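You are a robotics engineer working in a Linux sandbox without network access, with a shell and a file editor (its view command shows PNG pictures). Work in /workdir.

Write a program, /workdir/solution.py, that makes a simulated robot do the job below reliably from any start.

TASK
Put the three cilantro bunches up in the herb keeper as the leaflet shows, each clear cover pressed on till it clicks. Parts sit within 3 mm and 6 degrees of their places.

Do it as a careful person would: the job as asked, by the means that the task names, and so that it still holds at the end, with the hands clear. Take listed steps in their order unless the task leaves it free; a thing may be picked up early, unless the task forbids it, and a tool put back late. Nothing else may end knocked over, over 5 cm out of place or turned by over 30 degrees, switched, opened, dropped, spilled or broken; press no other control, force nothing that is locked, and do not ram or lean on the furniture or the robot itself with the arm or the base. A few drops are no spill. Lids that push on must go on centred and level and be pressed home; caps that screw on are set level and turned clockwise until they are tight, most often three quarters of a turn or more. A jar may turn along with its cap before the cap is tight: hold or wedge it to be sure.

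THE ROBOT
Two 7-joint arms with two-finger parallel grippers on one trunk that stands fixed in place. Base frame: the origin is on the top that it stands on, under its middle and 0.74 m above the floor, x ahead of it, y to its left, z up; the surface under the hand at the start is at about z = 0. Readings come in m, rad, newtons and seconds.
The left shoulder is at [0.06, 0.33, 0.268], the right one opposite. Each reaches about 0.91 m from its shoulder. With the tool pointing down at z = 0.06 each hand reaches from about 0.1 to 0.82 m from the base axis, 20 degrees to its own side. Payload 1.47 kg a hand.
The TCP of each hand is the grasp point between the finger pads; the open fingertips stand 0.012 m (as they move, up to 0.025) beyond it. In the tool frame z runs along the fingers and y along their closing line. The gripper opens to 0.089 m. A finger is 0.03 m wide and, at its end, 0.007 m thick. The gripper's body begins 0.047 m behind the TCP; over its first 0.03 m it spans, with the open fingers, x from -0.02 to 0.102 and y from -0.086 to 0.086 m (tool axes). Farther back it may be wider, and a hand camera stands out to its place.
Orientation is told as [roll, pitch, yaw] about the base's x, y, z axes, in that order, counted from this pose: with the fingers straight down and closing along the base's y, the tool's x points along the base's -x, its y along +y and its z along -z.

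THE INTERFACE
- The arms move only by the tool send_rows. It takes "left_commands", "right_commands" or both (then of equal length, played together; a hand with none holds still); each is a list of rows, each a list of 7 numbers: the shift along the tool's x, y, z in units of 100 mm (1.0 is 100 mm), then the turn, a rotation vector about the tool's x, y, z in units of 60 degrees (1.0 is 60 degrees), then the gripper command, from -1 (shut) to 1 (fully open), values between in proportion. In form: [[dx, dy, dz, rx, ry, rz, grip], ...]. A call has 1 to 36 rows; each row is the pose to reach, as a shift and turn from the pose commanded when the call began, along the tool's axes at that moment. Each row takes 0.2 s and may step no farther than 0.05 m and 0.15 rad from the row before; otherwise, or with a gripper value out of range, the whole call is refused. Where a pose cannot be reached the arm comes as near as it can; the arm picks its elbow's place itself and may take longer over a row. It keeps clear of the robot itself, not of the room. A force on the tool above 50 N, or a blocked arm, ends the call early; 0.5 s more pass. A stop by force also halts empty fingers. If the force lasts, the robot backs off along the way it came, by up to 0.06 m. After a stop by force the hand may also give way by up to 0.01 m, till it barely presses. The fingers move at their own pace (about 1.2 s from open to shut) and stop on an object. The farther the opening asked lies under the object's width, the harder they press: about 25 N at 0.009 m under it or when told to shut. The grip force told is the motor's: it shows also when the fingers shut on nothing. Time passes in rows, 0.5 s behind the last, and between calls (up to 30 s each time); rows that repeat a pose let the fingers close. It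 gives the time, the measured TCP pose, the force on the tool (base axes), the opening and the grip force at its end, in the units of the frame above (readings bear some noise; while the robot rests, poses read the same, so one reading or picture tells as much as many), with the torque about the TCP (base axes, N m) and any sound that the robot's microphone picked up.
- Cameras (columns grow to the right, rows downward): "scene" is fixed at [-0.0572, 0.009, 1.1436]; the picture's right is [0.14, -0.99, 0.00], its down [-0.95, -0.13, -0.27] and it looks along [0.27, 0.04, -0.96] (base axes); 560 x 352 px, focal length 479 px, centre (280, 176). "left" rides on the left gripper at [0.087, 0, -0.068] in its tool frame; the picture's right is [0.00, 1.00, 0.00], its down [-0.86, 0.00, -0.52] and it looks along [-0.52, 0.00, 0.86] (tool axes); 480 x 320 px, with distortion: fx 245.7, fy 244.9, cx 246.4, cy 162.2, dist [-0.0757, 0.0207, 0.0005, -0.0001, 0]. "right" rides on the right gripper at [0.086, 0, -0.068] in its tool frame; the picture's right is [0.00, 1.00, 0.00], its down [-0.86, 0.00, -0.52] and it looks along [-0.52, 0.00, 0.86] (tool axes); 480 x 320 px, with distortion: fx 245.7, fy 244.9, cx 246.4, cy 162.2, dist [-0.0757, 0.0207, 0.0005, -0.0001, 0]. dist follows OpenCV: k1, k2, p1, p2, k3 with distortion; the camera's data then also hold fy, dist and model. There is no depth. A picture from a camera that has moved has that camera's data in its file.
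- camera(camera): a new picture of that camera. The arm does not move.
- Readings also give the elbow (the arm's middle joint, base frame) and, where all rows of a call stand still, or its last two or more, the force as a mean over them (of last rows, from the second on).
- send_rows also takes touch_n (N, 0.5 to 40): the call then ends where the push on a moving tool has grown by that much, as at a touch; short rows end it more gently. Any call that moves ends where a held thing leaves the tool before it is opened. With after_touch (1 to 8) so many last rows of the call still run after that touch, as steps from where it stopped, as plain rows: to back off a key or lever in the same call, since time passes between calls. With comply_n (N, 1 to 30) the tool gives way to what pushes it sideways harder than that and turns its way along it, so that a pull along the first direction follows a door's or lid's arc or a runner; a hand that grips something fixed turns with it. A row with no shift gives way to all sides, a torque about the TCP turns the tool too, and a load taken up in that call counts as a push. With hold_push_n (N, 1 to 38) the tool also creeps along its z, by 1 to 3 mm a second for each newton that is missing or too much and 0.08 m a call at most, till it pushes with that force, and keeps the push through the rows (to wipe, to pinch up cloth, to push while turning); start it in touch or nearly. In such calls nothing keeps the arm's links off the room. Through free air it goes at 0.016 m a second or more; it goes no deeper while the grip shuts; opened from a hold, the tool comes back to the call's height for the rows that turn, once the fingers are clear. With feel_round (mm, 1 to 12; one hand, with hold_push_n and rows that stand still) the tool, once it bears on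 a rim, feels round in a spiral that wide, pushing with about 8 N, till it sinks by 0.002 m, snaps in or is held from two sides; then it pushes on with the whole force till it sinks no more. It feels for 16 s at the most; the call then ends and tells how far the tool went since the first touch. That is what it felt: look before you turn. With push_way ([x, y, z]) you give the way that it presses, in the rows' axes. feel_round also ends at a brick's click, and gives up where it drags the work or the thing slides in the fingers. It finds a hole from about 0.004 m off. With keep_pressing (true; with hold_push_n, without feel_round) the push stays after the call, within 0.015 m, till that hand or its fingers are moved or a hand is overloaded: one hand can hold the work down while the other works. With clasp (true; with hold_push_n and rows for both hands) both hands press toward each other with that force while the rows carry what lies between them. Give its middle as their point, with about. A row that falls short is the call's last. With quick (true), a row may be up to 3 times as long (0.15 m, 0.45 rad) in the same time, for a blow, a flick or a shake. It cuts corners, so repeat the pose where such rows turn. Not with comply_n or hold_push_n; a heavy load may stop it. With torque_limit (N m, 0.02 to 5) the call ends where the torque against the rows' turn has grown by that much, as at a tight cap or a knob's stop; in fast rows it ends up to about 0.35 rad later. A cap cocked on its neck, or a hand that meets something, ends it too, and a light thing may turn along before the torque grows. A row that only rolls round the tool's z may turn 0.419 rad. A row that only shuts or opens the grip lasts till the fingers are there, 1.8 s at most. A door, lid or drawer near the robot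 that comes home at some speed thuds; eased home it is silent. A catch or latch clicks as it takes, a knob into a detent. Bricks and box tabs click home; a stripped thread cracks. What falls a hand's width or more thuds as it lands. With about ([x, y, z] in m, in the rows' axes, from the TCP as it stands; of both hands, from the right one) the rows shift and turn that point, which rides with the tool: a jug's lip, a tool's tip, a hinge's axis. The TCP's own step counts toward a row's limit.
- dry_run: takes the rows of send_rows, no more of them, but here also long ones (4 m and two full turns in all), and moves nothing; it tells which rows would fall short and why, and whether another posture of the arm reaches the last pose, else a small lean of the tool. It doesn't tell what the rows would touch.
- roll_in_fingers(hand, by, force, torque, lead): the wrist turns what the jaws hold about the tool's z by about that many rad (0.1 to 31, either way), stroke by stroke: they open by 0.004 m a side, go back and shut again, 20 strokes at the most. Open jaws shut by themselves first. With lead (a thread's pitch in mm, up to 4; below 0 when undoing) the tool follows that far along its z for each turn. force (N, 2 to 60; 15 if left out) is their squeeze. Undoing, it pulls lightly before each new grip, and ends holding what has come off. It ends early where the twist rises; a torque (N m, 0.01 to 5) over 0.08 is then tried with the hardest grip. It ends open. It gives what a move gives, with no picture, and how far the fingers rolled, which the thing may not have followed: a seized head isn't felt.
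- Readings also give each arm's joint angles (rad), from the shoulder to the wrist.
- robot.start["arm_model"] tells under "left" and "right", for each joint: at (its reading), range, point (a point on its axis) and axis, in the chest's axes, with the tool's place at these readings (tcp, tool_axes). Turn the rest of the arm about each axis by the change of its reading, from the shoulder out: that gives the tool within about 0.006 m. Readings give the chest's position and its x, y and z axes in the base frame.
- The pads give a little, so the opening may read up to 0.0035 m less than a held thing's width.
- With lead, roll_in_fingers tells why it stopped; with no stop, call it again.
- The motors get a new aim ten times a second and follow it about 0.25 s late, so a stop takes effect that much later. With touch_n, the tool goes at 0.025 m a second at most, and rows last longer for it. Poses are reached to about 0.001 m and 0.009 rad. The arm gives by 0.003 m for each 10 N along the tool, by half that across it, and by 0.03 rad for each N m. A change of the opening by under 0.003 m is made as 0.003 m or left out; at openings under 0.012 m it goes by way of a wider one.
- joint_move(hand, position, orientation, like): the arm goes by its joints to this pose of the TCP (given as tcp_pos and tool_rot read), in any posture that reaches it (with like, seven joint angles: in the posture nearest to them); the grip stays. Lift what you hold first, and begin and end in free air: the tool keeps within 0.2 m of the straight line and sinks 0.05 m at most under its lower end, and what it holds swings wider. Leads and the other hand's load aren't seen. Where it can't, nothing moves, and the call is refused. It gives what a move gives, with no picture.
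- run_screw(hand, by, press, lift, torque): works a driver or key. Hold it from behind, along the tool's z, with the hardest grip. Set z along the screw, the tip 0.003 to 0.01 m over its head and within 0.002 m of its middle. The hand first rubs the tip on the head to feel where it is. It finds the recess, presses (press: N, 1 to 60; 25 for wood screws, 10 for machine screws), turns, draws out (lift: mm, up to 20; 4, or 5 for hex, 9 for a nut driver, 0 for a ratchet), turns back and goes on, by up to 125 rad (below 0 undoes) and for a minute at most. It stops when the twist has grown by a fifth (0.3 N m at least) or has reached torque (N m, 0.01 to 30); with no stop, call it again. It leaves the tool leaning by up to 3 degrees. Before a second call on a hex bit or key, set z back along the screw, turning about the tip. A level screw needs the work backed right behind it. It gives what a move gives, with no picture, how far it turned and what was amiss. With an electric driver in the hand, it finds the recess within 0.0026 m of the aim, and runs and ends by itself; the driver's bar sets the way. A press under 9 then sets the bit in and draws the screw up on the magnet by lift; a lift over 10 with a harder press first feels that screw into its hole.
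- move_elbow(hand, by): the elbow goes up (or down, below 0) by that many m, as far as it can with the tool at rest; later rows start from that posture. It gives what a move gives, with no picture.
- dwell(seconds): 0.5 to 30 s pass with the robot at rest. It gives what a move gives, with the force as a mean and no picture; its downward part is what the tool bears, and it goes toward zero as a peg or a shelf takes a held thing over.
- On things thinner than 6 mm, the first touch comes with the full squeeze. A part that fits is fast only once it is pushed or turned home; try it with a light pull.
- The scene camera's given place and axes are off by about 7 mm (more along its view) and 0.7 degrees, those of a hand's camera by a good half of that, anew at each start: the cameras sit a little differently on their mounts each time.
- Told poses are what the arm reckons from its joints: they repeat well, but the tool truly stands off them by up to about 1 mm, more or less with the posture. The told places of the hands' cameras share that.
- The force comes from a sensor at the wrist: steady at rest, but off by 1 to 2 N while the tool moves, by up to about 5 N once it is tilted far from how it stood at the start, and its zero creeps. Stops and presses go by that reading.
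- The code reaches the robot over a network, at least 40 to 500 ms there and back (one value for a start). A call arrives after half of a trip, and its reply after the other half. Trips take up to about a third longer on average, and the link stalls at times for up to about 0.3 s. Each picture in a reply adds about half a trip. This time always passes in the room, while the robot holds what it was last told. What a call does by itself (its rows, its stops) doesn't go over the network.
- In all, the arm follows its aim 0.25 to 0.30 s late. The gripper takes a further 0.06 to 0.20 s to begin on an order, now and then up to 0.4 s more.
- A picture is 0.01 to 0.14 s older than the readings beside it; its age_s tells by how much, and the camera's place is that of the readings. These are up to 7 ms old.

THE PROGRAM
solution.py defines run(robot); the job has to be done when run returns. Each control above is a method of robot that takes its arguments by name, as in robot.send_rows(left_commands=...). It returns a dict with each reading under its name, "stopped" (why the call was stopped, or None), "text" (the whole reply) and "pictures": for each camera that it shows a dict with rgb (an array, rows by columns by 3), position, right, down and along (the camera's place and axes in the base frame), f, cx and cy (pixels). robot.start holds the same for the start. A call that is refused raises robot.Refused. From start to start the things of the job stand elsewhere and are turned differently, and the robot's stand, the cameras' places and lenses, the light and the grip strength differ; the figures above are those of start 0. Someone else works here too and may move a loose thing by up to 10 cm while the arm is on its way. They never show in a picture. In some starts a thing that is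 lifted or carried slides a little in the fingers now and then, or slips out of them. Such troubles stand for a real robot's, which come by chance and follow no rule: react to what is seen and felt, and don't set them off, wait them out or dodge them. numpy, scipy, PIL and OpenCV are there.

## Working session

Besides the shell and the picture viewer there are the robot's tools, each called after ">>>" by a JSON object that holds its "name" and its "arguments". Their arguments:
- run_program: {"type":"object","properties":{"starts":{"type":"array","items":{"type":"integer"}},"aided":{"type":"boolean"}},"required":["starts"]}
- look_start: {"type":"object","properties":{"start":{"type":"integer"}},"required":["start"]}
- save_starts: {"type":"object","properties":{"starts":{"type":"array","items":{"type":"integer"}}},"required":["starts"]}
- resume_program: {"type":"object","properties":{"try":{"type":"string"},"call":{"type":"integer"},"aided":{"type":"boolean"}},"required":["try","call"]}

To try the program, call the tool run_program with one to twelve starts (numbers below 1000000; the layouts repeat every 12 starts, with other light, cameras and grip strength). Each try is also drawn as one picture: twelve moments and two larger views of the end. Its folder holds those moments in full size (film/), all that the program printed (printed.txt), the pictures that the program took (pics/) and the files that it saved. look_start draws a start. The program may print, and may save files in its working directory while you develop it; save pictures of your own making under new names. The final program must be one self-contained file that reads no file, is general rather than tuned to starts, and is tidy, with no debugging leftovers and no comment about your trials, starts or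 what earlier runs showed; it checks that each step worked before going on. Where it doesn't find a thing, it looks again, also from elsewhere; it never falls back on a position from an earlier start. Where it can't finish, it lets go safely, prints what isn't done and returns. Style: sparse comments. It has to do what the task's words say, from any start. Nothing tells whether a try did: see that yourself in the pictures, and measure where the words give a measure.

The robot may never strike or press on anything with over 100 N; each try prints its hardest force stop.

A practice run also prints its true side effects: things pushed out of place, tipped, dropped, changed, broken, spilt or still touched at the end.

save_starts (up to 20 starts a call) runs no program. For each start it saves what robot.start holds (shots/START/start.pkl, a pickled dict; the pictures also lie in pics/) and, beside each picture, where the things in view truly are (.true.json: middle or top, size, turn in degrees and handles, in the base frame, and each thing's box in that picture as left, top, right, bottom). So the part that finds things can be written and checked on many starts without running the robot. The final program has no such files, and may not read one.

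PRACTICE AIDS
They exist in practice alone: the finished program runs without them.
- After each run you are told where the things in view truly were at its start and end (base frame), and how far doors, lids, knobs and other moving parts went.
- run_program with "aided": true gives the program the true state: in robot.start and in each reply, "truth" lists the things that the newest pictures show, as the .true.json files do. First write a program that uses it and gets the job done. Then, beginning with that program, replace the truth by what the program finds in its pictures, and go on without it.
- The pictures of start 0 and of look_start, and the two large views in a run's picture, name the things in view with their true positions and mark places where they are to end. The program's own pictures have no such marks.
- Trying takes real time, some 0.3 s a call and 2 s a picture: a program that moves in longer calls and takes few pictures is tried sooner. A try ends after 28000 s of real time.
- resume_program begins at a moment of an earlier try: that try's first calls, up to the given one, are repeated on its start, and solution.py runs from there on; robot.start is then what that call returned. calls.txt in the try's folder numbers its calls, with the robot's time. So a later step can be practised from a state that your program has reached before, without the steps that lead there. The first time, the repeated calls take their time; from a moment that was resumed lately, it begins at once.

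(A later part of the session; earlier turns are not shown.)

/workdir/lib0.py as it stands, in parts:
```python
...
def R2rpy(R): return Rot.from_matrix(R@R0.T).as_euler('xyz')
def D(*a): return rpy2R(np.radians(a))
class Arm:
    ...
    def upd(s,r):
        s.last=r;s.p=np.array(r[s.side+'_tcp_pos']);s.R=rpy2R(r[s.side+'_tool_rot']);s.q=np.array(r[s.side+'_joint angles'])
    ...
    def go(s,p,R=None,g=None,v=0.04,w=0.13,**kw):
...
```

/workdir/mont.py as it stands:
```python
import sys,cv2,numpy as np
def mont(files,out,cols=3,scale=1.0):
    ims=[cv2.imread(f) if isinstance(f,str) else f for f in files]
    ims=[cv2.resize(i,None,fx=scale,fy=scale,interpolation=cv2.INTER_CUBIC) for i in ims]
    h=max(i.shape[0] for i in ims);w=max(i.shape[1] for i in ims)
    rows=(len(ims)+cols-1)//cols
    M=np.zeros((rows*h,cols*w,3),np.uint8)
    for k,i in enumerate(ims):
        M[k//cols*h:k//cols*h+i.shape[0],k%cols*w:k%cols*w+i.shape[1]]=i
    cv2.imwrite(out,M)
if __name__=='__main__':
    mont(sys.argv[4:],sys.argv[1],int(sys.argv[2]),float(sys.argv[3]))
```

View /workdir/v/a.png

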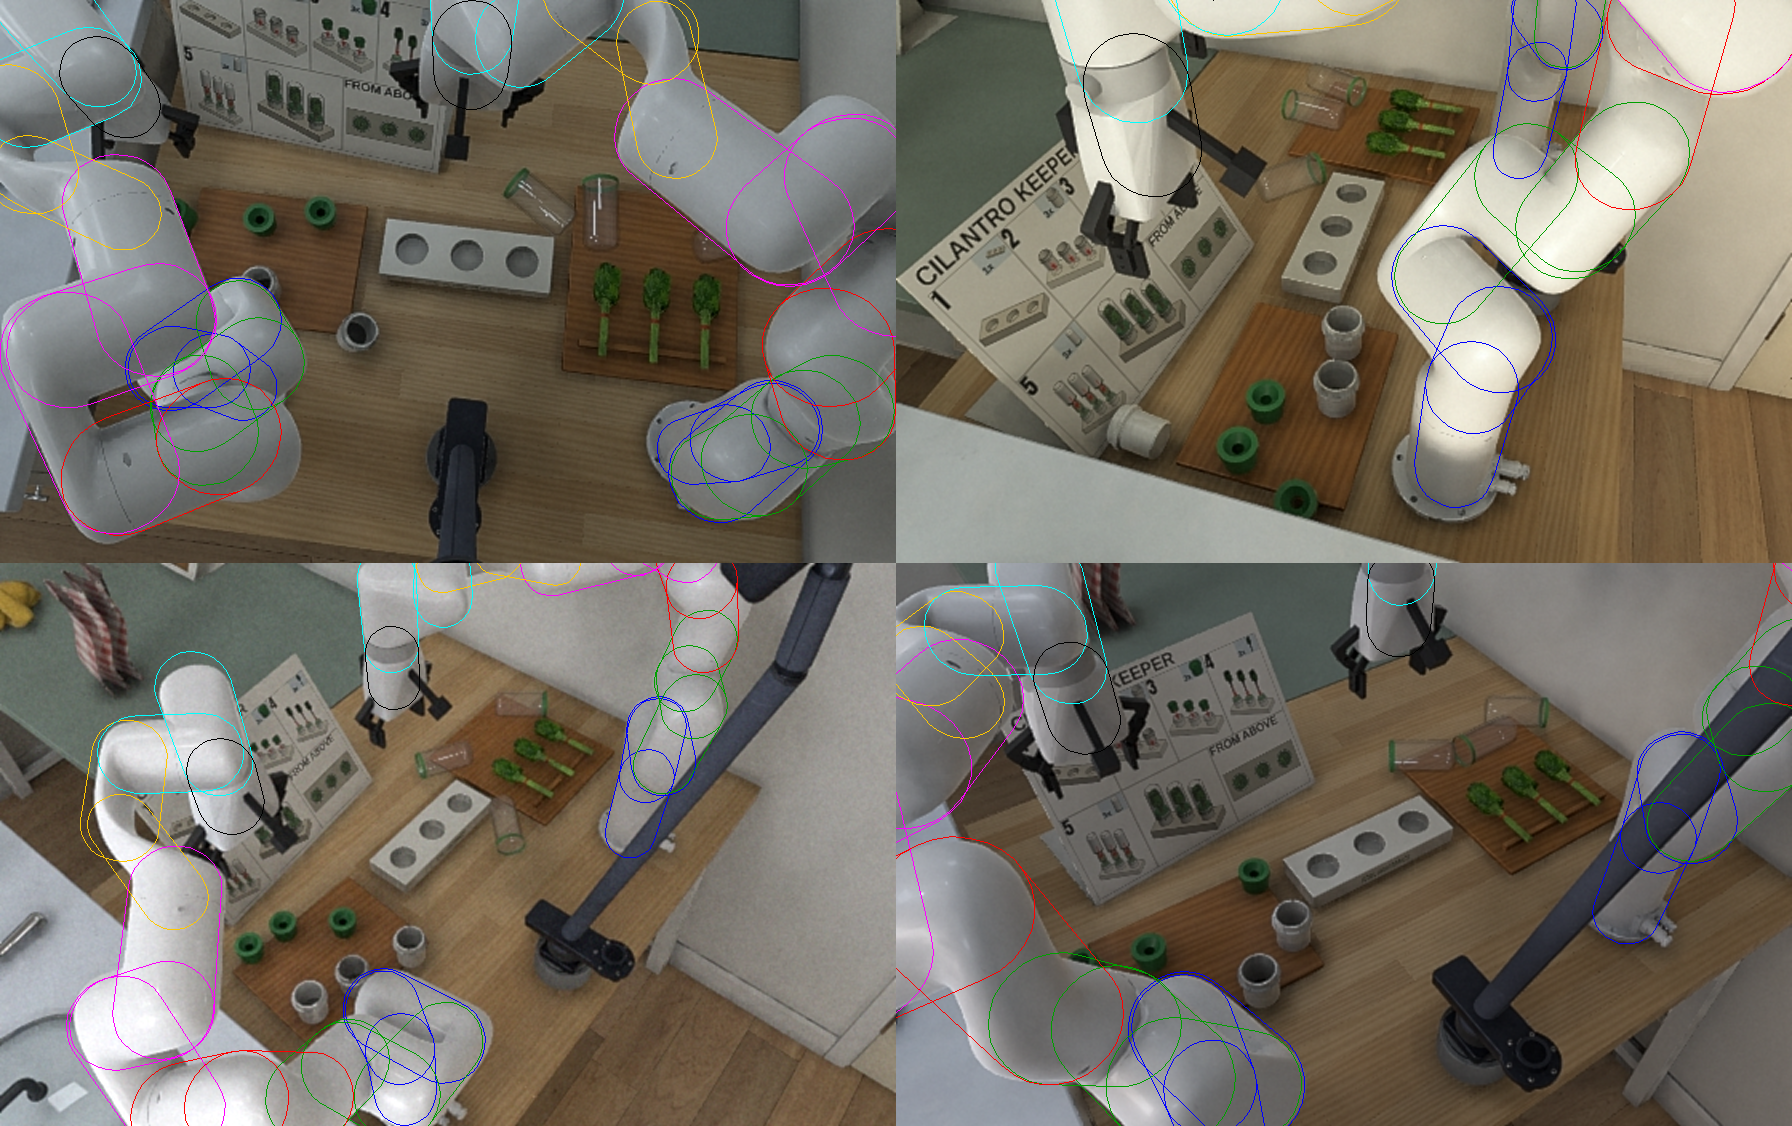

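```bash
cd /workdir; cat > kin1.py <<'E'
import numpy as np
PT=np.array([[0,0,0],[0,0,0],[0,0,.293],[.0525,0,.293],[-.025,0,.6355],[-.025,0,.6355],[-.101,0,.7325]])
TR=np.diag([-1.,-1,1])
SH=np.array([.06,-.33,.268])
LO=np.array([-3.054,-2.024,-3.054,-.052,-3.054,-1.658,-3.054]);HI=np.array([3.054,2.059,3.054,3.159,3.054,3.106,3.054])
MY=np.diag([1.,-1,1])
def rz(a):
    a=np.asarray(a,float);c,s=np.cos(a),np.sin(a);R=np.zeros(a.shape+(3,3));R[...,0,0]=c;R[...,1,1]=c;R[...,0,1]=-s;R[...,1,0]=s;R[...,2,2]=1;return R
def ry(a):
    a=np.asarray(a,float);c,s=np.cos(a),np.sin(a);R=np.zeros(a.shape+(3,3));R[...,0,0]=c;R[...,2,2]=c;R[...,0,2]=s;R[...,2,0]=-s;R[...,1,1]=1;return R
def frames(side,q):
    q=np.asarray(q,float);R=np.eye(3);o=SH+np.zeros(q.shape[:-1]+(3,));O=[];Rs=[];prev=np.zeros(3)
    for j in range(7):
        o=o+R@(PT[j]-prev);prev=PT[j];R=R@(rz if j%2==0 else ry)(q[...,j]);O.append(o);Rs.append(R)
    O.append(o+R[...,2]*.1498);Rs.append(R@TR)
    O=np.stack(O,-2);Rs=np.stack(Rs,-3)
    if side=='left': O=O@MY;Rs=MY@Rs@MY
    return O,Rs
def ik(side,p,R,q7):
    if side=='left': p=p@MY;R=MY@R@MY
    R5=R@TR@rz(-q7)
    v=p-.1498*R[...,2]-R5@np.array([-.076,0,.097])-SH
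    L=np.linalg.norm(v,axis=-1);v=v/L[...,None]
    e,f=np.hypot(.0525,.293),np.hypot(.0775,.3425)
    with np.errstate(invalid='ignore',divide='ignore'):
        q4=.39983+np.arccos((L*L-e*e-f*f)/(2*e*f))
        cb=(.0525*np.sin(q4)+.293*np.cos(q4)+.3425)/L
        y5=R5[...,1];k=(y5*v).sum(-1);u1=y5-k[...,None]*v;n=np.linalg.norm(u1,axis=-1);u1=u1/n[...,None];u2=np.cross(v,u1)
        a=-cb*k/n;b=np.sqrt(1-cb*cb-a*a);out=[]
        for s in (1,-1):
            z3=cb[...,None]*v+a[...,None]*u1+s*b[...,None]*u2
            y3=np.cross(v,z3);y3/=np.linalg.norm(y3,axis=-1)[...,None]
            R3=np.stack([np.cross(y3,z3),y3,z3],-1);R2=R3@ry(-q4);W=np.swapaxes(R3,-1,-2)@R5
            q5=np.arctan2(-W[...,0,1],W[...,1,1]);q6=(np.arctan2(-W[...,2,0],W[...,2,2])+2.4)%(2*np.pi)-2.4
            for t in (1,-1):
                out.append(np.stack([np.arctan2(t*R2[...,1,2],t*R2[...,0,2]),t*np.arccos(np.clip(R2[...,2,2],-1,1)),np.arctan2(t*R2[...,2,1],-t*R2[...,2,0]),q4,q5,q6,q7+0*q4],-1))
    return np.stack(out,-2)
E
cat > t.py <<'E'
from kin1 import *
np.set_printoptions(precision=3,suppress=True,linewidth=150)
for side,q in (('left',[-0.784, -0.726, 0.305, 2.478, 0.204, 1.37, 2.552]),('right',[0.798, 0.068, 0.058, 1.684, -0.005, 1.389, -2.288])):
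    O,R=frames(side,q);print(O[7],R[7].round(3).tolist());print(ik(side,O[7],R[7],np.array(q[6])))
E
python3 t.py
cat > e2.py <<'E'
np.set_printoptions(precision=3,suppress=True,linewidth=150)
def jm(A,p,R,q):
    t=A.last['time_s']
    try:
        r=A.r.joint_move(hand=A.side,position=list(map(float,p)),orientation=list(map(float,R2rpy(R))),like=list(map(float,q)));A.upd(r)
        print('JM want',q,'got',A.q,'dt',round(r['time_s']-t,2),r['stopped'],'err',A.p-p, r[A.side+'_elbow']);return r
    except A.r.Refused as e: print('refused',e)
def run(robot):
    L=Arm(robot,'left');A=Arm(robot,'right')
    L.go([0.3,0.4,0.35],D(0,0,0))
    for p,R in ((np.array([.35,-.2,.25]),D(0,0,0)),(np.array([.35,-.1,.25]),D(0,-45,60))):
        Q=ik('right',p,R,np.linspace(-3,3,61)).reshape(-1,7);Q=Q[((Q>LO+.1)&(Q<HI-.1)).all(1)]
        E=frames('right',Q)[0][:,3];ok=(E[:,2]>.35)&(E[:,1]>-.45)&(abs(Q[:,0]-.8)<1.6)&(abs(Q[:,4])<1.7)&(E[:,1]<-.15);Q=Q[ok];E=E[ok];Q=Q[np.argsort(E[:,1])]
        for q in Q[np.linspace(0,len(Q)-1,3).astype(int)]:
            r=jm(A,p,R,q)
            for dp in ([0,0,0],[0,0,-.03],[0,0,-.08],[0,0,0]):
                r=A.go(p+dp,R);print('   rows',dp,A.q,r['right_elbow'],A.p-p-dp,r['time_s'])
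    r=jm(A,*[x[7] for x in frames('right',A.q+.1)],A.q+.1)
    print(r['text'])
E
cat lib0.py kin1.py e2.py > solution.py
```

```text
[0.322 0.434 0.28 ] [[-1.0, -0.004, -0.0], [-0.004, 1.0, 0.001], [0.0, 0.001, -1.0]]
[[-0.455  2.027  3.041  2.478  2.938  3.598  2.552]
 [ 2.687 -2.027 -0.101  2.478  2.938  3.598  2.552]
 [ 2.358  0.726 -2.837  2.478  0.204  1.37   2.552]
 [-0.784 -0.726  0.305  2.478  0.204  1.37   2.552]]
[0.388 0.046 0.325] [[-1.0, -0.003, 0.001], [-0.003, 1.0, -0.0], [-0.001, -0.0, -1.0]]
[[ 0.851  1.83   3.14   1.684 -3.137  2.995 -2.288]
 [-2.29  -1.83  -0.002  1.684 -3.137  2.995 -2.288]
 [ 0.798  0.068  0.058  1.684 -0.005  1.389 -2.288]
 [-2.344 -0.068 -3.084  1.684 -0.005  1.389 -2.288]]
```

>>> {"name": "run_program", "arguments": {"starts": [3]}}

```text
start 3: the program ran to its end; ended at 49 s after 32 calls; force stops 0; side effects: none; picture: runs/004_start3/film.png
truly, at the start (base frame, m): keeper cup middle [0.211, 0.153, 0.039], turned 24.0 degrees; stem holder middle [0.338, 0.185, 0.028], turned -122.0 degrees; cilantro bunch middle [0.292, -0.289, 0.03], turned -90.0 degrees; keeper cup middle [0.248, 0.253, 0.039], turned -76.0 degrees; stem holder middle [0.414, 0.255, 0.028], turned -92.0 degrees; cilantro bunch middle [0.292, -0.364, 0.03], turned -90.0 degrees; keeper cup middle [0.27, 0.33, 0.039], turned -94.0 degrees; stem holder middle [0.428, 0.321, 0.028], turned -3.0 degrees; cilantro bunch middle [0.292, -0.439, 0.03], turned -90.0 degrees; clear cover middle [0.25, -0.175, 0.028], turned 46.0 degrees; clear cover middle [0.446, -0.231, 0.037], turned 145.0 degrees; clear cover middle [0.421, -0.461, 0.038], turned -54.0 degrees; herb keeper base middle [0.35, -0.074, 0.016], turned -90.0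 degrees; herb keeper leaflet middle [0.619, 0.103, 0.133], turned -84.0 degrees; cup board middle [0.319, 0.237, 0.005], turned -94.0 degrees; herb board middle [0.345, -0.364, 0.011], turned -90.0 degrees
truly, at the end (base frame, m): keeper cup middle [0.211, 0.153, 0.039], turned 24.0 degrees; stem holder middle [0.338, 0.185, 0.028], turned -122.0 degrees; cilantro bunch middle [0.292, -0.289, 0.03], turned -90.0 degrees; keeper cup middle [0.248, 0.253, 0.039], turned -76.0 degrees; stem holder middle [0.414, 0.255, 0.028], turned -92.0 degrees; cilantro bunch middle [0.292, -0.364, 0.03], turned -90.0 degrees; keeper cup middle [0.27, 0.33, 0.039], turned -94.0 degrees; stem holder middle [0.428, 0.321, 0.028], turned -3.0 degrees; cilantro bunch middle [0.292, -0.439, 0.03], turned -90.0 degrees; clear cover middle [0.25, -0.175, 0.028], turned 46.0 degrees; clear cover middle [0.446, -0.231, 0.037], turned 145.0 degrees; herb keeper base middle [0.35, -0.074, 0.016], turned -90.0 degrees; herb board middle [0.345, -0.364, 0.011], turned -90.0 degrees; cup board middle [0.319, 0.237, 0.005], turned -94.0 degrees; glass lid middle [0.38, 0.73, 0.2], turned -86.0 degrees; herb keeper leaflet middle [0.619, 0.103, 0.133], turned -84.0 degrees
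.001  0.   ] 31.6
   rows [0, 0, -0.08] [ 1.213 -0.632 -0.492  2.974  1.1   -0.038  1.676] [0.036, -0.4658, 0.532] [ 0.001 -0.001  0.   ] 32.9
   rows [0, 0, 0] [ 0.649 -0.805 -0.037  2.92   0.778  0.391  2.077] [-0.0781, -0.437, 0.509] [-0.001 -0.     0.   ] 34.5
JM want [ 0.407 -0.8    0.184  2.882  1.029  0.533  1.9  ] got [ 0.391 -0.803  0.199  2.882  1.031  0.543  1.904] dt 1.4 None err [-0.    -0.    -0.001] [-0.1061, -0.3868, 0.509]
   rows [0, 0, 0] [ 0.4   -0.799  0.187  2.88   1.038  0.539  1.885] [-0.104, -0.3891, 0.509] [0.001 0.    0.001] 37.0
   rows [0, 0, -0.03] [ 0.475 -0.724  0.169  2.918  1.182  0.429  1.759] [-0.0821, -0.3928, 0.5221] [-0.001  0.     0.   ] 38.1
   rows [0, 0, -0.08] [ 0.6   -0.532  0.115  2.904  1.543  0.279  1.384] [-0.029, -0.384, 0.5472] [ 0.    -0.001 -0.001] 39.6
   rows [0, 0, 0] [ 0.407 -0.798  0.176  2.878  1.016  0.541  1.902] [-0.1029, -0.39, 0.5099] [ 0.    -0.001  0.   ] 41.1
JM want [-0.187 -0.989  0.623  2.837  1.374  0.975  1.7  ] got [-0.166 -0.976  0.609  2.838  1.363  0.955  1.707] dt 1.7 None err [-0.  0.  0.] [-0.1511, -0.2641, 0.4681]
   rows [0, 0, 0] [-0.161 -0.977  0.607  2.84   1.363  0.951  1.707] [-0.1511, -0.2649, 0.468] [-0.001  0.     0.   ] 43.9
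   rows [0, 0, -0.03] [-0.148 -0.915  0.667  2.88   1.473  0.878  1.614] [-0.14, -0.267, 0.4789] [ 0.    -0.    -0.001] 45.0
   rows [0, 0, -0.08] [-0.183 -0.775  0.791  2.909  1.691  0.789  1.4  ] [-0.109, -0.2609, 0.5028] [ 0.001 -0.     0.   ] 46.4
   rows [0, 0, 0] [-0.148 -0.983  0.606  2.841  1.354  0.941  1.717] [-0.1531, -0.268, 0.466] [-0.001  0.     0.001] 47.8
JM want [-0.048 -0.883  0.706  2.941  1.454  1.041  1.817] got [-0.042 -0.887  0.707  2.946  1.464  1.038  1.813] dt 1.2 None err [-0.001  0.    -0.001] [-0.14, -0.287, 0.484]
time_s: 49.0
left_tcp_pos: [0.2999, 0.3998, 0.3497]
left_tool_rot: [0.0, 0.0, 0.0]
left_contact_force: [0.2, 0.3, -0.3]
left_torque: [-0.05, 0.03, 0.01]
left_opening: 0.0888
left_grasp_force: 0.1
left_joint angles: [1.194, -1.271, -0.611, 2.25, -0.651, 2.007, -2.463]
left_elbow: [-0.0099, 0.5901, 0.3961]
right_tcp_pos: [0.2725, -0.0685, 0.1684]
right_tool_rot: [0.372, -0.63, 0.864]
right_contact_force: [-0.1, 0.0, -0.4]
right_torque: [0.04, -0.01, -0.02]
right_opening: 0.0888
right_grasp_force: 0.0
right_joint angles: [-0.042, -0.887, 0.707, 2.946, 1.464, 1.038, 1.813]
right_elbow: [-0.14, -0.287, 0.484]
chest position: [0.0001, 0.0001, 0.2679]
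chest axes: [[1.0, 0.0, 0.0], [0.0, 1.0, 0.0], [0.0, 0.0, 1.0]]
```

```bash
cd /workdir; head -28 runs/004_start3/printed.txt | cut -c1-190
```

```text
JM want [ 0.902 -0.593 -0.4    2.469 -0.233  1.236 -2.5  ] got [ 0.892 -0.593 -0.391  2.471 -0.229  1.232 -2.501] dt 3.8 None err [-0.     0.001  0.   ] [-0.0018, -0.439, 0.538]
   rows [0, 0, 0] [ 0.894 -0.585 -0.396  2.464 -0.229  1.239 -2.512] [0.0, -0.437, 0.539] [ 0.001 -0.    -0.   ] 5.7
   rows [0, 0, -0.03] [ 0.888 -0.567 -0.408  2.539 -0.237  1.147 -2.501] [0.0031, -0.434, 0.541] [-0.001  0.    -0.   ] 6.8
   rows [0, 0, -0.08] [ 0.883 -0.501 -0.45   2.642 -0.255  0.969 -2.512] [0.0149, -0.421, 0.5479] [ 0.001 -0.     0.   ] 8.1
   rows [0, 0, 0] [ 0.885 -0.6   -0.384  2.478 -0.225  1.23  -2.503] [-0.0039, -0.4391, 0.5371] [-0.001  0.     0.   ] 9.4
JM want [ 0.467 -0.541 -0.039  2.475 -0.021  1.207 -2.7  ] got [ 0.485 -0.543 -0.056  2.478 -0.03   1.206 -2.693] dt 1.5 None err [ 0.    -0.    -0.001] [-0.033, -0.3821, 0.546]
   rows [0, 0, 0] [ 0.489 -0.545 -0.058  2.477 -0.031  1.206 -2.691] [-0.0328, -0.3829, 0.5462] [-0.  0.  0.] 12.1
   rows [0, 0, -0.03] [ 0.49  -0.515 -0.061  2.541 -0.035  1.121 -2.69 ] [-0.0251, -0.3789, 0.5489] [0.    0.001 0.001] 13.2
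   rows [0, 0, -0.08] [ 0.494 -0.454 -0.072  2.649 -0.037  0.948 -2.691] [-0.01, -0.372, 0.5539] [-0.    -0.001 -0.001] 14.5
   rows [0, 0, 0] [ 0.501 -0.552 -0.068  2.482 -0.037  1.204 -2.684] [-0.0341, -0.385, 0.5449] [-0.001  0.     0.   ] 16.0
JM want [ 0.024 -0.576  0.333  2.471  0.19   1.226 -2.9  ] got [ 0.016 -0.581  0.339  2.475  0.197  1.223 -2.906] dt 1.6 None err [-0.  0.  0.] [-0.06, -0.314, 0.5401]
   rows [0, 0, 0] [ 0.016 -0.574  0.34   2.468  0.192  1.23  -2.902] [-0.058, -0.3141, 0.541] [-0.  0.  0.] 18.7
   rows [0, 0, -0.03] [ 0.026 -0.548  0.349  2.538  0.197  1.138 -2.899] [-0.0509, -0.315, 0.544] [ 0.    -0.001  0.   ] 19.8
   rows [0, 0, -0.08] [ 0.042 -0.483  0.37   2.646  0.204  0.962 -2.887] [-0.0341, -0.315, 0.5501] [-0.     0.    -0.001] 21.1
   rows [0, 0, 0] [ 0.014 -0.579  0.342  2.471  0.194  1.225 -2.902] [-0.0589, -0.3141, 0.54] [-0.  0.  0.] 22.6
JM want [ 0.673 -0.802 -0.066  2.919  0.74   0.387  2.1  ] got [ 0.646 -0.798 -0.038  2.913  0.77   0.401  2.079] dt 6.7 None err [ 0.  0. -0.] [-0.0769, -0.4358, 0.5099]
   rows [0, 0, 0] [ 0.651 -0.796 -0.047  2.913  0.775  0.403  2.073] [-0.076, -0.4372, 0.511] [ 0.  0. -0.] 30.5
   rows [0, 0, -0.03] [ 0.756 -0.737 -0.098  2.96   0.878  0.265  1.97 ] [-0.052, -0.442, 0.52] [-0.001  0.001  0.   ] 31.6
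   rows [0, 0, -0.08] [ 1.213 -0.632 -0.492  2.974  1.1   -0.038  1.676] [0.036, -0.4658, 0.532] [ 0.001 -0.001  0.   ] 32.9
   rows [0, 0, 0] [ 0.649 -0.805 -0.037  2.92   0.778  0.391  2.077] [-0.0781, -0.437, 0.509] [-0.001 -0.     0.   ] 34.5
JM want [ 0.407 -0.8    0.184  2.882  1.029  0.533  1.9  ] got [ 0.391 -0.803  0.199  2.882  1.031  0.543  1.904] dt 1.4 None err [-0.    -0.    -0.001] [-0.1061, -0.3868, 0.509]
   rows [0, 0, 0] [ 0.4   -0.799  0.187  2.88   1.038  0.539  1.885] [-0.104, -0.3891, 0.509] [0.001 0.    0.001] 37.0
   rows [0, 0, -0.03] [ 0.475 -0.724  0.169  2.918  1.182  0.429  1.759] [-0.0821, -0.3928, 0.5221] [-0.001  0.     0.   ] 38.1
   rows [0, 0, -0.08] [ 0.6   -0.532  0.115  2.904  1.543  0.279  1.384] [-0.029, -0.384, 0.5472] [ 0.    -0.001 -0.001] 39.6
   rows [0, 0, 0] [ 0.407 -0.798  0.176  2.878  1.016  0.541  1.902] [-0.1029, -0.39, 0.5099] [ 0.    -0.001  0.   ] 41.1
JM want [-0.187 -0.989  0.623  2.837  1.374  0.975  1.7  ] got [-0.166 -0.976  0.609  2.838  1.363  0.955  1.707] dt 1.7 None err [-0.  0.  0.] [-0.1511, -0.2641, 0.4681]
   rows [0, 0, 0] [-0.161 -0.977  0.607  2.84   1.363  0.951  1.707] [-0.1511, -0.2649, 0.468] [-0.001  0.     0.   ] 43.9
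   rows [0, 0, -0.03] [-0.148 -0.915  0.667  2.88   1.473  0.878  1.614] [-0.14, -0.267, 0.4789] [ 0.    -0.    -0.001] 45.0
```

```bash
mkdir -p /workdir/src; cd /workdir/src; cat > a_head.py <<'E'
"""Puts three cilantro bunches up in the herb keeper: cups, stem holders, bunches, covers."""
import cv2
import numpy as np
from scipy import ndimage
from scipy.spatial.transform import Rotation

X, Y, Z = np.eye(3)
DOWN = np.diag([-1.0, 1.0, -1.0])
MIRROR = np.diag([1.0, -1.0, 1.0])
SIDES = ("left", "right")


class Trouble(Exception):
    """A step did not work out."""


def norm(v):
    return np.linalg.norm(v, axis=-1)


def unit(v):
    return v / np.maximum(norm(v), 1e-12)[..., None]


def turn(rotvec):
    return Rotation.from_rotvec(rotvec).as_matrix()


def rotvec(R):
    return Rotation.from_matrix(R).as_rotvec()


def axis_turn(angle, i, j):
    angle = np.asarray(angle, float)
    R = np.zeros(angle.shape + (3, 3))
    R[..., 3 - i - j, 3 - i - j] = 1
    R[..., i, i] = R[..., j, j] = np.cos(angle)
    R[..., j, i] = np.sin(angle)
    R[..., i, j] = -R[..., j, i]
    return R


def rot_z(angle):
    return axis_turn(angle, 0, 1)


def rot_y(angle):
    return axis_turn(angle, 2, 0)


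def heading(angle):
    return np.stack([np.cos(angle), np.sin(angle), 0 * angle], -1)


def angle_between(a, b):
    return np.arccos(np.clip((a * b).sum(-1), -1, 1))


def swing(a, b):
    """The shortest turn that takes direction a to b."""
    return turn(unit(np.cross(a, b)) * angle_between(a, b))


def frame_about(axis):
    """Axes (as columns) whose z is the given one."""
    x = unit(np.cross(Z if abs(axis[2]) < 0.7 else X, axis))
    return np.stack([x, np.cross(axis, x), axis], -1)


E
cat > b_kin.py <<'E'
# ---------------------------------------------------------------- arm model

SHOULDER = np.array([0.06, -0.33, 0.268])
LINK_STEPS = np.array([[0, 0, 0], [0, 0, 0], [0, 0, .293], [.0525, 0, 0], [-.0775, 0, .3425],
                       [0, 0, 0], [-.076, 0, .097]])
TOOL_LENGTH = 0.1498
TOOL_TURN = np.diag([-1.0, -1.0, 1.0])
JOINT_LOW = np.array([-3.054, -2.024, -3.054, -0.052, -3.054, -1.658, -3.054])
JOINT_HIGH = np.array([3.054, 2.059, 3.054, 3.159, 3.054, 3.106, 3.054])
FULL_OPENING = 0.0888
LINK_CAPSULES = [  # frame, ends, radius; of the right arm, the left one is its mirror image
    (0, (0, 0, -.22), (0, 0, -.10), .052), (0, (0, -.015, -.03), (0, .07, 0), .053),
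    (1, (0, .07, .05), (0, .07, .125), .05), (1, (0, 0, .12), (0, 0, .19), .05),
    (2, (.025, .01, -.05), (.0525, .015, 0), .049), (2, (.0525, -.025, 0), (.0525, -.065, 0), .05),
    (3, (-.04, -.068, .04), (-.0775, -.068, .075), .047), (3, (-.0775, -.005, .075), (-.0775, 0, .19), .045),
    (4, (0, -.03, -.125), (0, -.06, -.04), .037),
    (5, (0, -.055, 0), (0, .015, 0), .043), (5, (-.076, 0, -.022), (-.076, 0, .09), .043)]


def capsule_balls(a, b, radius, step):
    count = int(np.ceil(norm(np.subtract(b, a)) / step)) + 1
    return np.c_[np.linspace(a, b, count), np.full(count, radius)]


LINK_BALLS = np.vstack([capsule_balls(a, b, r, 0.042) for _, a, b, r in LINK_CAPSULES])
LINK_FRAME = np.concatenate([[f] * len(capsule_balls(a, b, r, 0.042)) for f, a, b, r in LINK_CAPSULES])


def finger_tip(opening):
    """How far the fingertips stand beyond the TCP."""
    return np.sqrt(0.055 ** 2 - (0.0355 - (FULL_OPENING - opening) / 2) ** 2) - 0.030


def hand_balls(opening, fine=False):
    """Balls (x, y, z, radius) in the tool frame that cover fingers, body and camera."""
    tip = finger_tip(opening)
    if fine:
        finger = [(x, r, -back, r) for back, r in ((.004, .004), (.012, .004), (.02, .0045), (.03, .006))
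                  for x in np.linspace(r - .015, .015 - r, 4)]
        finger += [(x, out, -back, r) for out, back, r in ((.01, .041, .01), (.018, .051, .01), (.026, .061, .011))
                   for x in (-.006, .006)]
    else:
        finger = [(x, .004, -back, .009) for back in (.007, .025) for x in (-.008, .008)]
        finger += [(0, .012, -.043, .016), (0, .024, -.059, .017)]
    finger = np.array(finger) + [0, opening / 2, tip, 0]
    knuckle = [(0, opening / 4 + .034, -.065, .017), (0, .04, -.088, .02), (0, .02, -.068, .021)]
    half = np.vstack([finger, knuckle])
    body = [(0, 0, -.068, .021), (0, 0, -.1, .038), (0, 0, -.13, .041), (.045, 0, -.112, .012), (.066, 0, -.092, .012),
            (.088, -.008, -.066, .019), (.088, .008, -.066, .019)]
    return np.vstack([half, half * [1, -1, 1, 1], body])


def link_frames(side, q):
    """Origins and axes of the seven links and of the tool, for any number of postures."""
    q = np.asarray(q, float)
    origin, R = SHOULDER + np.zeros(q.shape[:-1] + (3,)), np.eye(3)
    origins, axes = [], []
    for j in range(7):
        origin = origin + R @ LINK_STEPS[j]
        R = R @ (rot_y if j % 2 else rot_z)(q[..., j])
        origins.append(origin)
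        axes.append(R)
    origins = np.stack(origins + [origin + R[..., 2] * TOOL_LENGTH], -2)
    axes = np.stack(axes + [R @ TOOL_TURN], -3)
    if side == "left":
        return origins @ MIRROR, MIRROR @ axes @ MIRROR
    return origins, axes


def tool_pose(side, q):
    origins, axes = link_frames(side, q)
    return origins[..., 7, :], axes[..., 7, :, :]


def link_points(side, origins, axes):
    local = LINK_BALLS[:, :3] @ (MIRROR if side == "left" else np.eye(3))
    return origins[..., LINK_FRAME, :] + (axes[..., LINK_FRAME, :, :] * local[:, None, :]).sum(-1)


def tool_points(p, R, balls):
    return p[..., None, :] + balls[:, :3] @ np.swapaxes(R, -1, -2)


def within_limits(q, margin):
    return ((q > JOINT_LOW + margin) & (q < JOINT_HIGH - margin)).all(-1)


def all_postures(side, p, R, steps=48):
    """Closed-form solutions for a tool pose, over a sweep of the last joint."""
    if side == "left":
        p, R = p @ MIRROR, MIRROR @ R @ MIRROR
    q7 = np.linspace(-2.85, 2.85, steps)
    R6 = R @ TOOL_TURN @ rot_z(-q7)
    wrist = p - TOOL_LENGTH * R[:, 2] - R6 @ LINK_STEPS[6] - SHOULDER
    reach, way = norm(wrist), unit(wrist)
    upper, fore = LINK_STEPS[2] + LINK_STEPS[3], LINK_STEPS[4]
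    found = []
    with np.errstate(invalid="ignore", divide="ignore"):
        bend = (reach ** 2 - upper @ upper - fore @ fore) / (2 * norm(upper) * norm(fore))
        q4 = angle_between(unit(upper), unit(fore)) + np.arccos(bend)
        along = (upper[0] * np.sin(q4) + upper[2] * np.cos(q4) + fore[2]) / reach
        lean = (R6[..., 1] * way).sum(-1)
        u = R6[..., 1] - lean[:, None] * way
        a = -along * lean / norm(u)
        b = np.sqrt(1 - along ** 2 - a ** 2)
        for swivel in (1, -1):
            z4 = along[:, None] * way + a[:, None] * unit(u) + swivel * b[:, None] * np.cross(way, unit(u))
            y4 = unit(np.cross(way, z4))
            R4 = np.stack([np.cross(y4, z4), y4, z4], -1)
            S, W = R4 @ rot_y(-q4), np.swapaxes(R4, 1, 2) @ R6
            q5 = np.arctan2(-W[:, 0, 1], W[:, 1, 1])
            q6 = (np.arctan2(-W[:, 2, 0], W[:, 2, 2]) + 2.4) % (2 * np.pi) - 2.4
            for s in (1, -1):
                found.append(np.stack([np.arctan2(s * S[:, 1, 2], s * S[:, 0, 2]), s * np.arccos(S[:, 2, 2]),
                                       np.arctan2(s * S[:, 2, 1], -s * S[:, 2, 0]), q4, q5, q6, q7], -1))
    found = np.vstack(found)
    return found[within_limits(found, 0.12)]


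def jacobian(side, origins, axes):
    spin = np.stack([axes[..., j, :, 1] if j % 2 else axes[..., j, :, 2] * (-1 if side == "left" else 1)
                     for j in range(7)], -2)
    shift = np.cross(spin, origins[..., 7:, :] - origins[..., :7, :])
    return np.swapaxes(np.concatenate([shift, 0.3 * spin], -1), -1, -2)


def follow(side, q, p, R):
    """The postures that the arm slides into from q when rows take the tool to a nearby pose; nan if none."""
    q = np.array(q, float)
    for _ in range(14):
        origins, axes = link_frames(side, q)
        miss = np.concatenate([p - origins[..., 7, :], 0.3 * rotvec(R @ np.swapaxes(axes[..., 7, :, :], -1, -2))], -1)
        size = norm(miss)[..., None]
        if size.max() < 2e-4:
            break
        J = jacobian(side, origins, axes)
        step = miss * np.minimum(1, 0.025 / np.maximum(size, 1e-9))
        Jt = np.swapaxes(J, -1, -2)
        q += (Jt @ np.linalg.solve(J @ Jt + 1e-4 * np.eye(6), step[..., None]))[..., 0]
    return np.where(size < 1e-3, q, np.nan)


def self_gap(links, hand, radii):
    """Least gap between parts of one arm that can meet."""
    def gap(a, ra, b, rb):
        square = (a * a).sum(-1)[..., :, None] + (b * b).sum(-1)[..., None, :] - 2 * a @ np.swapaxes(b, -1, -2)
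        return (np.sqrt(np.maximum(square, 0)) - ra[:, None] - rb).min((-1, -2))

    def group(low, high):
        pick = (LINK_FRAME >= low) & (LINK_FRAME <= high)
        return links[..., pick, :], LINK_BALLS[pick, 3]

    return np.minimum(gap(*group(0, 1), *group(4, 5)), gap(*group(0, 3), hand, radii))


# ---------------------------------------------------------------- obstacles

class Box:
    def __init__(self, centre, R, half, margin=0.0):
        self.centre, self.R, self.half, self.margin = np.array(centre, float), R, np.array(half, float), margin

    def distance(self, points):
        out = np.abs((points - self.centre) @ self.R) - self.half
        return norm(np.maximum(out, 0)) + np.minimum(out.max(-1), 0) - self.margin


class Rod:
    """A cylinder with flat ends."""

    def __init__(self, a, b, radius):
        a, b = np.array(a, float), np.array(b, float)
        self.centre, self.axis, self.half, self.radius = (a + b) / 2, unit(b - a), norm(b - a) / 2, radius

    def distance(self, points):
        d = points - self.centre
        along = d @ self.axis
        side = np.sqrt(np.maximum((d * d).sum(-1) - along ** 2, 0)) - self.radius
        end = np.abs(along) - self.half
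        return np.hypot(np.maximum(side, 0), np.maximum(end, 0)) + np.minimum(np.maximum(side, end), 0)


class Balls:
    def __init__(self, centres, radii):
        self.centres, self.radii = centres, radii

    def distance(self, points):
        square = (points * points).sum(-1)[..., None] + (self.centres ** 2).sum(-1) - 2 * points @ self.centres.T
        return (np.sqrt(np.maximum(square, 0)) - self.radii).min(-1)


def clearance(obstacles, points, radii):
    gap = np.full(points.shape[:-2], 1.0)
    for obstacle in obstacles:
        gap = np.minimum(gap, (obstacle.distance(points) - radii).min(-1))
    return gap


class Space:
    """What one arm, with its hand as given by balls, has to keep clear of."""

    def __init__(self, side, obstacles, balls):
        self.side, self.obstacles, self.balls = side, obstacles, balls

    def gaps(self, q):
        """Clearance of the links (also from the arm itself) and of the hand."""
        origins, axes = link_frames(self.side, q)
        links = link_points(self.side, origins, axes)
        hand = tool_points(origins[..., 7, :], axes[..., 7, :, :], self.balls)
        moving = slice(4, None)
        arm = np.minimum(clearance(self.obstacles, links[..., moving, :], LINK_BALLS[moving, 3]),
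                         self_gap(links, hand, self.balls[:, 3]))
        return arm, clearance(self.obstacles, hand, self.balls[:, 3])

    def gap(self, q):
        return np.minimum(*self.gaps(q))

    def passable(self, a, b, margin):
        """Whether the straight way in joint space is free; near its ends it may be as tight as they are."""
        share = np.linspace(0, 1, int(np.abs(b - a).max() / 0.035) + 3)
        gap = self.gap(a + share[:, None] * (b - a))
        length = np.abs(b - a).max()
        ends = np.minimum(gap[0] - 0.002 + 0.04 * length * share, gap[-1] - 0.002 + 0.04 * length * (1 - share))
        return bool((gap >= np.minimum(margin, ends)).all())

    def route(self, start, goal, margin=0.022):
        """Postures to pass on a free way from start to goal, or None."""
        if self.passable(start, goal, margin):
            return [goal]
        rng = np.random.default_rng(0)
        trees = [[(start, None)], [(goal, None)]]
        for spread in (0.25, 0.4, 0.6, 0.9, 1.3):
            trial = start + rng.uniform(-0.1, 1.1, (150, 1)) * (goal - start) + rng.normal(0, spread, (150, 7))
            trial = trial[within_limits(trial, 0.1)]
            trial = trial[self.gap(trial) > margin]
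            for q in trial[np.argsort(norm(trial - start) + norm(trial - goal))][:45]:
                joined = []
                for tree in trees:
                    near = np.argsort([norm(node[0] - q) for node in tree])[:2]
                    parent = next((tree[i] for i in near if self.passable(tree[i][0], q, margin)), None)
                    if parent is not None:
                        tree.append((q, parent))
                        joined.append(tree[-1])
                if len(joined) == 2:
                    return self.shorten(self.branch(joined[0])[::-1] + self.branch(joined[1])[1:], margin)
        return None

    @staticmethod
    def branch(node):
        postures = []
        while node is not None:
            postures.append(node[0])
            node = node[1]
        return postures

    def shorten(self, way, margin):
        kept, i = [], 0
        while i < len(way) - 1:
            i = next((j for j in range(len(way) - 1, i + 1, -1) if self.passable(way[i], way[j], margin)), i + 1)
            kept.append(way[i])
        return kept


E
cat > c_arm.py <<'E'
# ---------------------------------------------------------------- moving an arm

class Arm:
    def __init__(self, robot, side):
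        self.robot, self.side = robot, side
        self.read(robot.start)
        self.aim = (self.p, self.R)
        self.asked = self.opening
        self.lens_fix = np.zeros(6)
        self.load = np.zeros((0, 4))

    def read(self, reply):
        self.reply = reply
        self.p = np.array(reply[self.side + "_tcp_pos"])
        self.R = Rotation.from_euler("xyz", reply[self.side + "_tool_rot"]).as_matrix() @ DOWN
        self.q = np.array(reply[self.side + "_joint angles"])
        self.opening = reply[self.side + "_opening"]
        self.force = np.array(reply[self.side + "_contact_force"])
        return reply

    def balls(self, fine=False):
        return np.vstack([hand_balls(self.opening, fine), self.load])

    def body(self):
        links = link_points(self.side, *link_frames(self.side, self.q))
        hand = self.balls()
        return Balls(np.vstack([links, tool_points(self.p, self.R, hand)]), np.r_[LINK_BALLS[:, 3], hand[:, 3]] + 0.01)

    def send(self, rows, **options):
        grip = float(np.clip(2 * self.asked / FULL_OPENING - 1, -1, 1))
        rows = [[*map(float, row), grip] for row in rows]
        try:
            return self.read(self.robot.send_rows(**{self.side + "_commands": rows}, **options))
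        except self.robot.Refused as refusal:
            raise Trouble(f"a move was refused: {refusal}") from refusal

    def move(self, p, R=None, step=0.03, **options):
        """A straight move of the tool; returns why it stopped, if it did."""
        p0, R0 = self.aim
        R = R0 if R is None else R
        shift, spin = (p - p0) @ R0, rotvec(R0.T @ R)
        count = int(np.clip(np.ceil(max(norm(shift) / step, norm(spin) / 0.1)), 1, 36))
        row = np.r_[shift * 10, spin * 3 / np.pi]
        stopped = self.send([row * k / count for k in range(1, count + 1)], **options)["stopped"]
        self.aim = (self.p, self.R) if stopped or set(options) - {"touch_n"} else (p, R)
        return stopped

    def set_opening(self, opening):
        self.asked = float(np.clip(opening, 0, FULL_OPENING))
        self.send([np.zeros(6)])

    def joint_step(self, q):
        p, R = tool_pose(self.side, q)
        angles = Rotation.from_matrix(R @ DOWN.T).as_euler("xyz")
        self.read(self.robot.joint_move(hand=self.side, position=p.tolist(), orientation=angles.tolist(),
                                        like=q.tolist()))
        self.aim = (self.p, self.R) if self.reply["stopped"] else (p, R)
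        if self.reply["stopped"]:
            raise Trouble("the arm was stopped on its way: " + self.reply["stopped"])

    def joint_line(self, q, depth=0):
        """Goes straight in joint space, in pieces that are short enough for joint_move."""
        way = tool_pose(self.side, np.linspace(self.q, q, 15))[0]
        bow = norm(np.cross(way - way[0], unit(way[-1] - way[0]))).max()
        stray = max(bow, norm(way - (way[0] + way[-1]) / 2).max() - norm(way[-1] - way[0]) / 2)
        if depth >= 4 or (stray < 0.15 and way[:, 2].min() > way[[0, -1], 2].min() - 0.035):
            try:
                return self.joint_step(q)
            except self.robot.Refused as refusal:
                log("refused", depth, refusal, self.q, q)
                if depth >= 4:
                    raise Trouble(f"a move was refused: {refusal}") from refusal
        self.joint_line((self.q + q) / 2, depth + 1)
        return self.joint_line(q, depth + 1)


E
cd ..
cat > t.py <<'E'
import sys,time,pickle
exec(open('src/a_head.py').read()+open('src/b_kin.py').read())
np.set_printoptions(precision=3,suppress=True,linewidth=150)
for s in range(12):
    d=pickle.load(open(f'shots/{s}/start.pkl','rb'))
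    for side in SIDES:
        q=np.array(d[side+'_joint angles']);p,R=tool_pose(side,q)
        t=time.time();Q=all_postures(side,p,R);sp=Space(side,[],hand_balls(.088));g=sp.gap(Q)
        q2=follow(side,Q[g>0.01],p+[0,0,-.08],R)
        if s<3:print(side,p-d[side+'_tcp_pos'],len(Q),(g>0.01).sum(),np.isnan(q2[:,0]).sum(),sp.gap(q),time.time()-t, abs(tool_pose(side,Q)[0]-p).max())
print(len(LINK_BALLS),len(hand_balls(.05)),len(hand_balls(.05,True)),LINK_FRAME)
E
python3 t.py
```

```text
left [-0.  0. -0.] 64 64 0 0.13466304422985217 0.008916616439819336 2.220446049250313e-16
right [-0. -0. -0.] 33 24 0 0.1821663533851456 0.00473475456237793 5.551115123125783e-16
left [-0.  0. -0.] 54 54 0 0.18152966983086335 0.00609898567199707 2.220446049250313e-16
right [0. 0. 0.] 41 41 0 0.18970041895355652 0.00519108772277832 2.220446049250313e-16
left [0. 0. 0.] 68 64 0 0.1467862266092431 0.006592512130737305 2.7755575615628914e-16
right [ 0. -0. -0.] 27 25 0 0.17914657967088896 0.004876136779785156 6.661338147750939e-16
37 25 57 [0 0 0 0 0 0 0 0 1 1 1 1 1 1 2 2 2 2 2 3 3 3 3 3 3 3 4 4 4 4 5 5 5 5 5 5 5]
```

```bash
cd /workdir; cat > dev_world.py <<'E'
LOGF=open('log.txt','w')
def log(*a):
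    print(*[np.round(x,4).tolist() if isinstance(x,np.ndarray) else round(x,4) if isinstance(x,float) else x for x in a],file=LOGF,flush=True)
import pickle
LENS_AT = np.array([0.087, 0.0, -0.068])
LENS_AXES = np.array([[0, -0.856, -0.517], [1, 0, 0], [0, -0.517, 0.856]])
SAVED=[]
def tool_for_view(eye,target,down):
    along=unit(np.subtract(target,eye));right=unit(np.cross(down,along))
    R=np.stack([right,np.cross(along,right),along],-1)@LENS_AXES.T
    R=Rotation.from_matrix(R).as_matrix()
    return eye-R@LENS_AT,R
class Dev:
    def __init__(s,robot):
        s.robot=robot;s.arms={k:Arm(robot,k) for k in SIDES}
        T=s.T=robot.start['truth'];T=T['things'] if isinstance(T,dict) else T
        s.things=T
        s.b=b=np.array([t for t in T if t['name']=='herb keeper base'][0]['centre'])*[1,1,0]
        l=[t for t in T if t['name']=='herb keeper leaflet'][0]
        I=np.eye(3)
        s.obs=[Box([0,0,-.5],I,[2,2,.5]),Box(b+[0,-1.01,0],I,[2,.5,2],.005),Box(b+[0,1.03,0],I,[2,.5,.16]),Box(b+[0,.8,0],I,[2,.18,.26]),
          Box(l['centre'],rot_z(np.radians(l['yaw'])),np.array(l['size'])/2),Rod([0,0,0],[0,0,.25],.08),Rod([0,0,.1],[-.12,0,1],.05)]
        s.low=Box(b+[0,0,0],I,[.3,.55,.075])
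    def space(s,arm,low=True):
        o=s.arms['left' if arm.side=='right' else 'right']
        return Space(arm.side,s.obs+[o.body()]+([s.low] if low else []),arm.balls())
    def reach(s,arm,poses,margin=.022,low=True):
        sp=s.space(arm,low);Q=np.vstack([all_postures(arm.side,p,R) for p,R in poses])
        g=sp.gap(Q);Q=Q[g>margin];g=g[g>margin]
        cost=norm(Q-arm.q)+20*np.maximum(.05-g,0)
        for q in Q[np.argsort(cost)][:40:8]:
            w=sp.route(arm.q,q)
            if w is not None:
                for x in w: arm.joint_line(x)
                log(arm.side,'route',len(w),arm.q,'miss',abs(arm.q-q).max(),arm.reply['time_s']);return True
        log('no route',arm.side,len(Q),poses[0][0]);return False
    def snap(s,cam,tag=''):
        r=s.robot.camera(camera=cam);SAVED.append(dict(tag=tag,cam=cam,pic=r['pictures'][cam],r={k:v for k,v in r.items() if k not in('pictures','text')}))
        pickle.dump(SAVED,open('shots.pkl','wb'))
    def view(s,arm,eye,target,downs,tag='',**k):
        if s.reach(arm,[tool_for_view(np.array(eye,float),target,heading(np.radians(np.array(d,float)))-.01*Z) for d in downs],**k): s.snap(arm.side,tag)
E
cat > e3.py <<'E'
def run(robot):
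    d=Dev(robot);L,R=d.arms['left'],d.arms['right'];b=d.b
    park={'left':(np.array([.25,.36,.36]),DOWN),'right':(np.array([.30,-.27,.40]),DOWN)}
    d.reach(R,[park['right']]);d.reach(L,[park['left']])
    for A,sg in ((R,-1),(L,1)):
        t=b+[0,0,.03]
        for eye,dn in (((-.08,0,.24),0),((0,sg*.09,.22),-sg*80),((0,-sg*.07,.22),sg*70),((.03,0,.30),0)):
            d.view(A,b+eye,t+heading(np.radians(float(dn)))*.02,[dn],'cal')
        for (x,y),(tx,ty) in (((-.08,.15),(-.02,.18)),((.0,.17),(.11,.2)),((.0,.36),(.11,.34)),((-.08,.36),(-.02,.34))):
            d.view(A,b+[x,sg*y,.33],b+[tx,sg*ty,0],[0,15,-15],'survey')
        d.reach(A,[park[A.side]])
    d.snap('scene','parked')
E
cat src/a_head.py src/b_kin.py src/c_arm.py dev_world.py e3.py > solution.py
```

```text
(no output)
```

>>> {"name": "run_program", "arguments": {"starts": [0], "aided": true}}

```text
start 0: the program ran to its end; ended at 79 s after 43 calls; force stops 0; side effects: none; picture: runs/005_start0/film.png
truly, at the start (base frame, m): keeper cup middle [0.159, 0.174, 0.035], turned -28.0 degrees; stem holder middle [0.34, 0.258, 0.028], turned 169.0 degrees; cilantro bunch middle [0.242, -0.189, 0.03], turned -90.0 degrees; keeper cup middle [0.21, 0.326, 0.039], turned -90.0 degrees; stem holder middle [0.317, 0.349, 0.028], turned 136.0 degrees; cilantro bunch middle [0.242, -0.264, 0.03], turned -90.0 degrees; keeper cup middle [0.192, 0.437, 0.039], turned 96.0 degrees; stem holder middle [0.312, 0.477, 0.023], turned 22.0 degrees; cilantro bunch middle [0.242, -0.339, 0.03], turned -90.0 degrees; clear cover middle [0.399, -0.08, 0.028], turned -125.0 degrees; clear cover middle [0.388, -0.171, 0.038], turned -177.0 degrees; clear cover middle [0.371, -0.371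, 0.038], turned -159.0 degrees; cup board middle [0.265, 0.326, 0.005], turned -90.0 degrees; herb keeper base middle [0.3, 0.026, 0.016], turned -90.0 degrees; herb keeper leaflet middle [0.557, 0.289, 0.133], turned -96.0 degrees; glass lid middle [0.33, 0.83, 0.2], turned -86.0 degrees
truly, at the end (base frame, m): keeper cup middle [0.159, 0.174, 0.035], turned -28.0 degrees; stem holder middle [0.34, 0.258, 0.028], turned 169.0 degrees; cilantro bunch middle [0.242, -0.189, 0.03], turned -90.0 degrees; keeper cup middle [0.21, 0.326, 0.039], turned -90.0 degrees; stem holder middle [0.317, 0.349, 0.028], turned 136.0 degrees; cilantro bunch middle [0.242, -0.264, 0.03], turned -90.0 degrees; keeper cup middle [0.192, 0.437, 0.039], turned 96.0 degrees; stem holder middle [0.312, 0.477, 0.023], turned 22.0 degrees; cilantro bunch middle [0.242, -0.339, 0.03], turned -90.0 degrees; clear cover middle [0.399, -0.08, 0.028], turned -125.0 degrees; clear cover middle [0.388, -0.171, 0.038], turned -177.0 degrees; clear cover middle [0.371, -0.371, 0.038], turned -159.0 degrees; cup board middle [0.265, 0.326, 0.005], turned -90.0 degrees; herb board middle [0.295, -0.264, 0.011], turned -90.0 degrees; herb keeper leaflet middle [0.557, 0.289, 0.133], turned -96.0 degrees
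```

```bash
cd /workdir; D=$(ls -d runs/* | tail -1); ls $D; cat $D/log.txt; python3 mont.py v/a.png 4 1 $(ls $D/pics/*.png | grep -v 000_)
```

```text
calls.txt
film
film.png
log.txt
pics
printed.txt
shots.pkl
solution.py
right route 3 [2.105, 1.052, -2.595, 2.107, 0.51, 1.965, 2.608] miss 1.0142 9.4
left route 1 [-0.733, -1.031, 0.264, 2.372, 0.23, 1.775, 2.599] miss 0.0166 11.0
right route 2 [1.662, 0.771, -1.173, 1.663, -2.361, -1.323, 0.307] miss 0.008 18.4
right route 1 [1.452, 0.621, -0.81, 1.641, -2.611, -1.176, -0.908] miss 0.0096 21.6
right route 1 [1.623, 0.922, -1.302, 1.728, -2.114, -1.415, 1.297] miss 0.0424 25.8
no route right 0 [0.3655, 0.026, 0.1954]
right route 1 [1.604, 0.258, -1.25, 2.018, -2.73, -1.384, 0.452] miss 0.0294 28.5
right route 1 [1.316, 0.482, -1.241, 1.782, -2.616, -1.44, 0.195] miss 0.0245 30.6
right route 1 [0.97, 0.358, -1.253, 1.888, -2.805, -1.396, -0.412] miss 0.0301 33.0
right route 1 [1.484, 0.339, -1.758, 2.189, -2.868, -1.401, -0.454] miss 0.0295 35.2
right route 2 [2.316, 0.956, -2.641, 2.126, 0.424, 1.876, 2.763] miss 0.1363 43.5
left route 3 [-0.002, 0.639, 1.227, 1.841, 2.581, -1.162, 1.417] miss 0.0249 50.6
left route 1 [-0.094, 0.939, 1.494, 1.892, 2.257, -1.325, 0.274] miss 0.0307 53.5
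left route 1 [0.145, 0.51, 0.813, 1.808, 2.916, -1.023, 2.253] miss 0.0094 57.4
no route left 0 [0.3655, 0.026, 0.1954]
left route 1 [-0.497, 0.665, 1.543, 1.991, 2.709, -1.538, 1.028] miss 0.0058 60.5
left route 1 [-0.593, 0.66, 1.45, 1.791, 2.609, -1.517, 1.009] miss 0.0219 62.5
left route 1 [-1.262, 0.712, 1.611, 1.895, 2.58, -1.513, 0.522] miss 0.0237 65.7
left route 1 [-1.674, 0.609, 1.738, 2.157, 2.796, -1.45, 0.546] miss 0.005 67.8
left route 2 [-1.761, -1.419, 0.461, 2.288, 0.564, 2.176, 1.805] miss 0.1874 78.6
```

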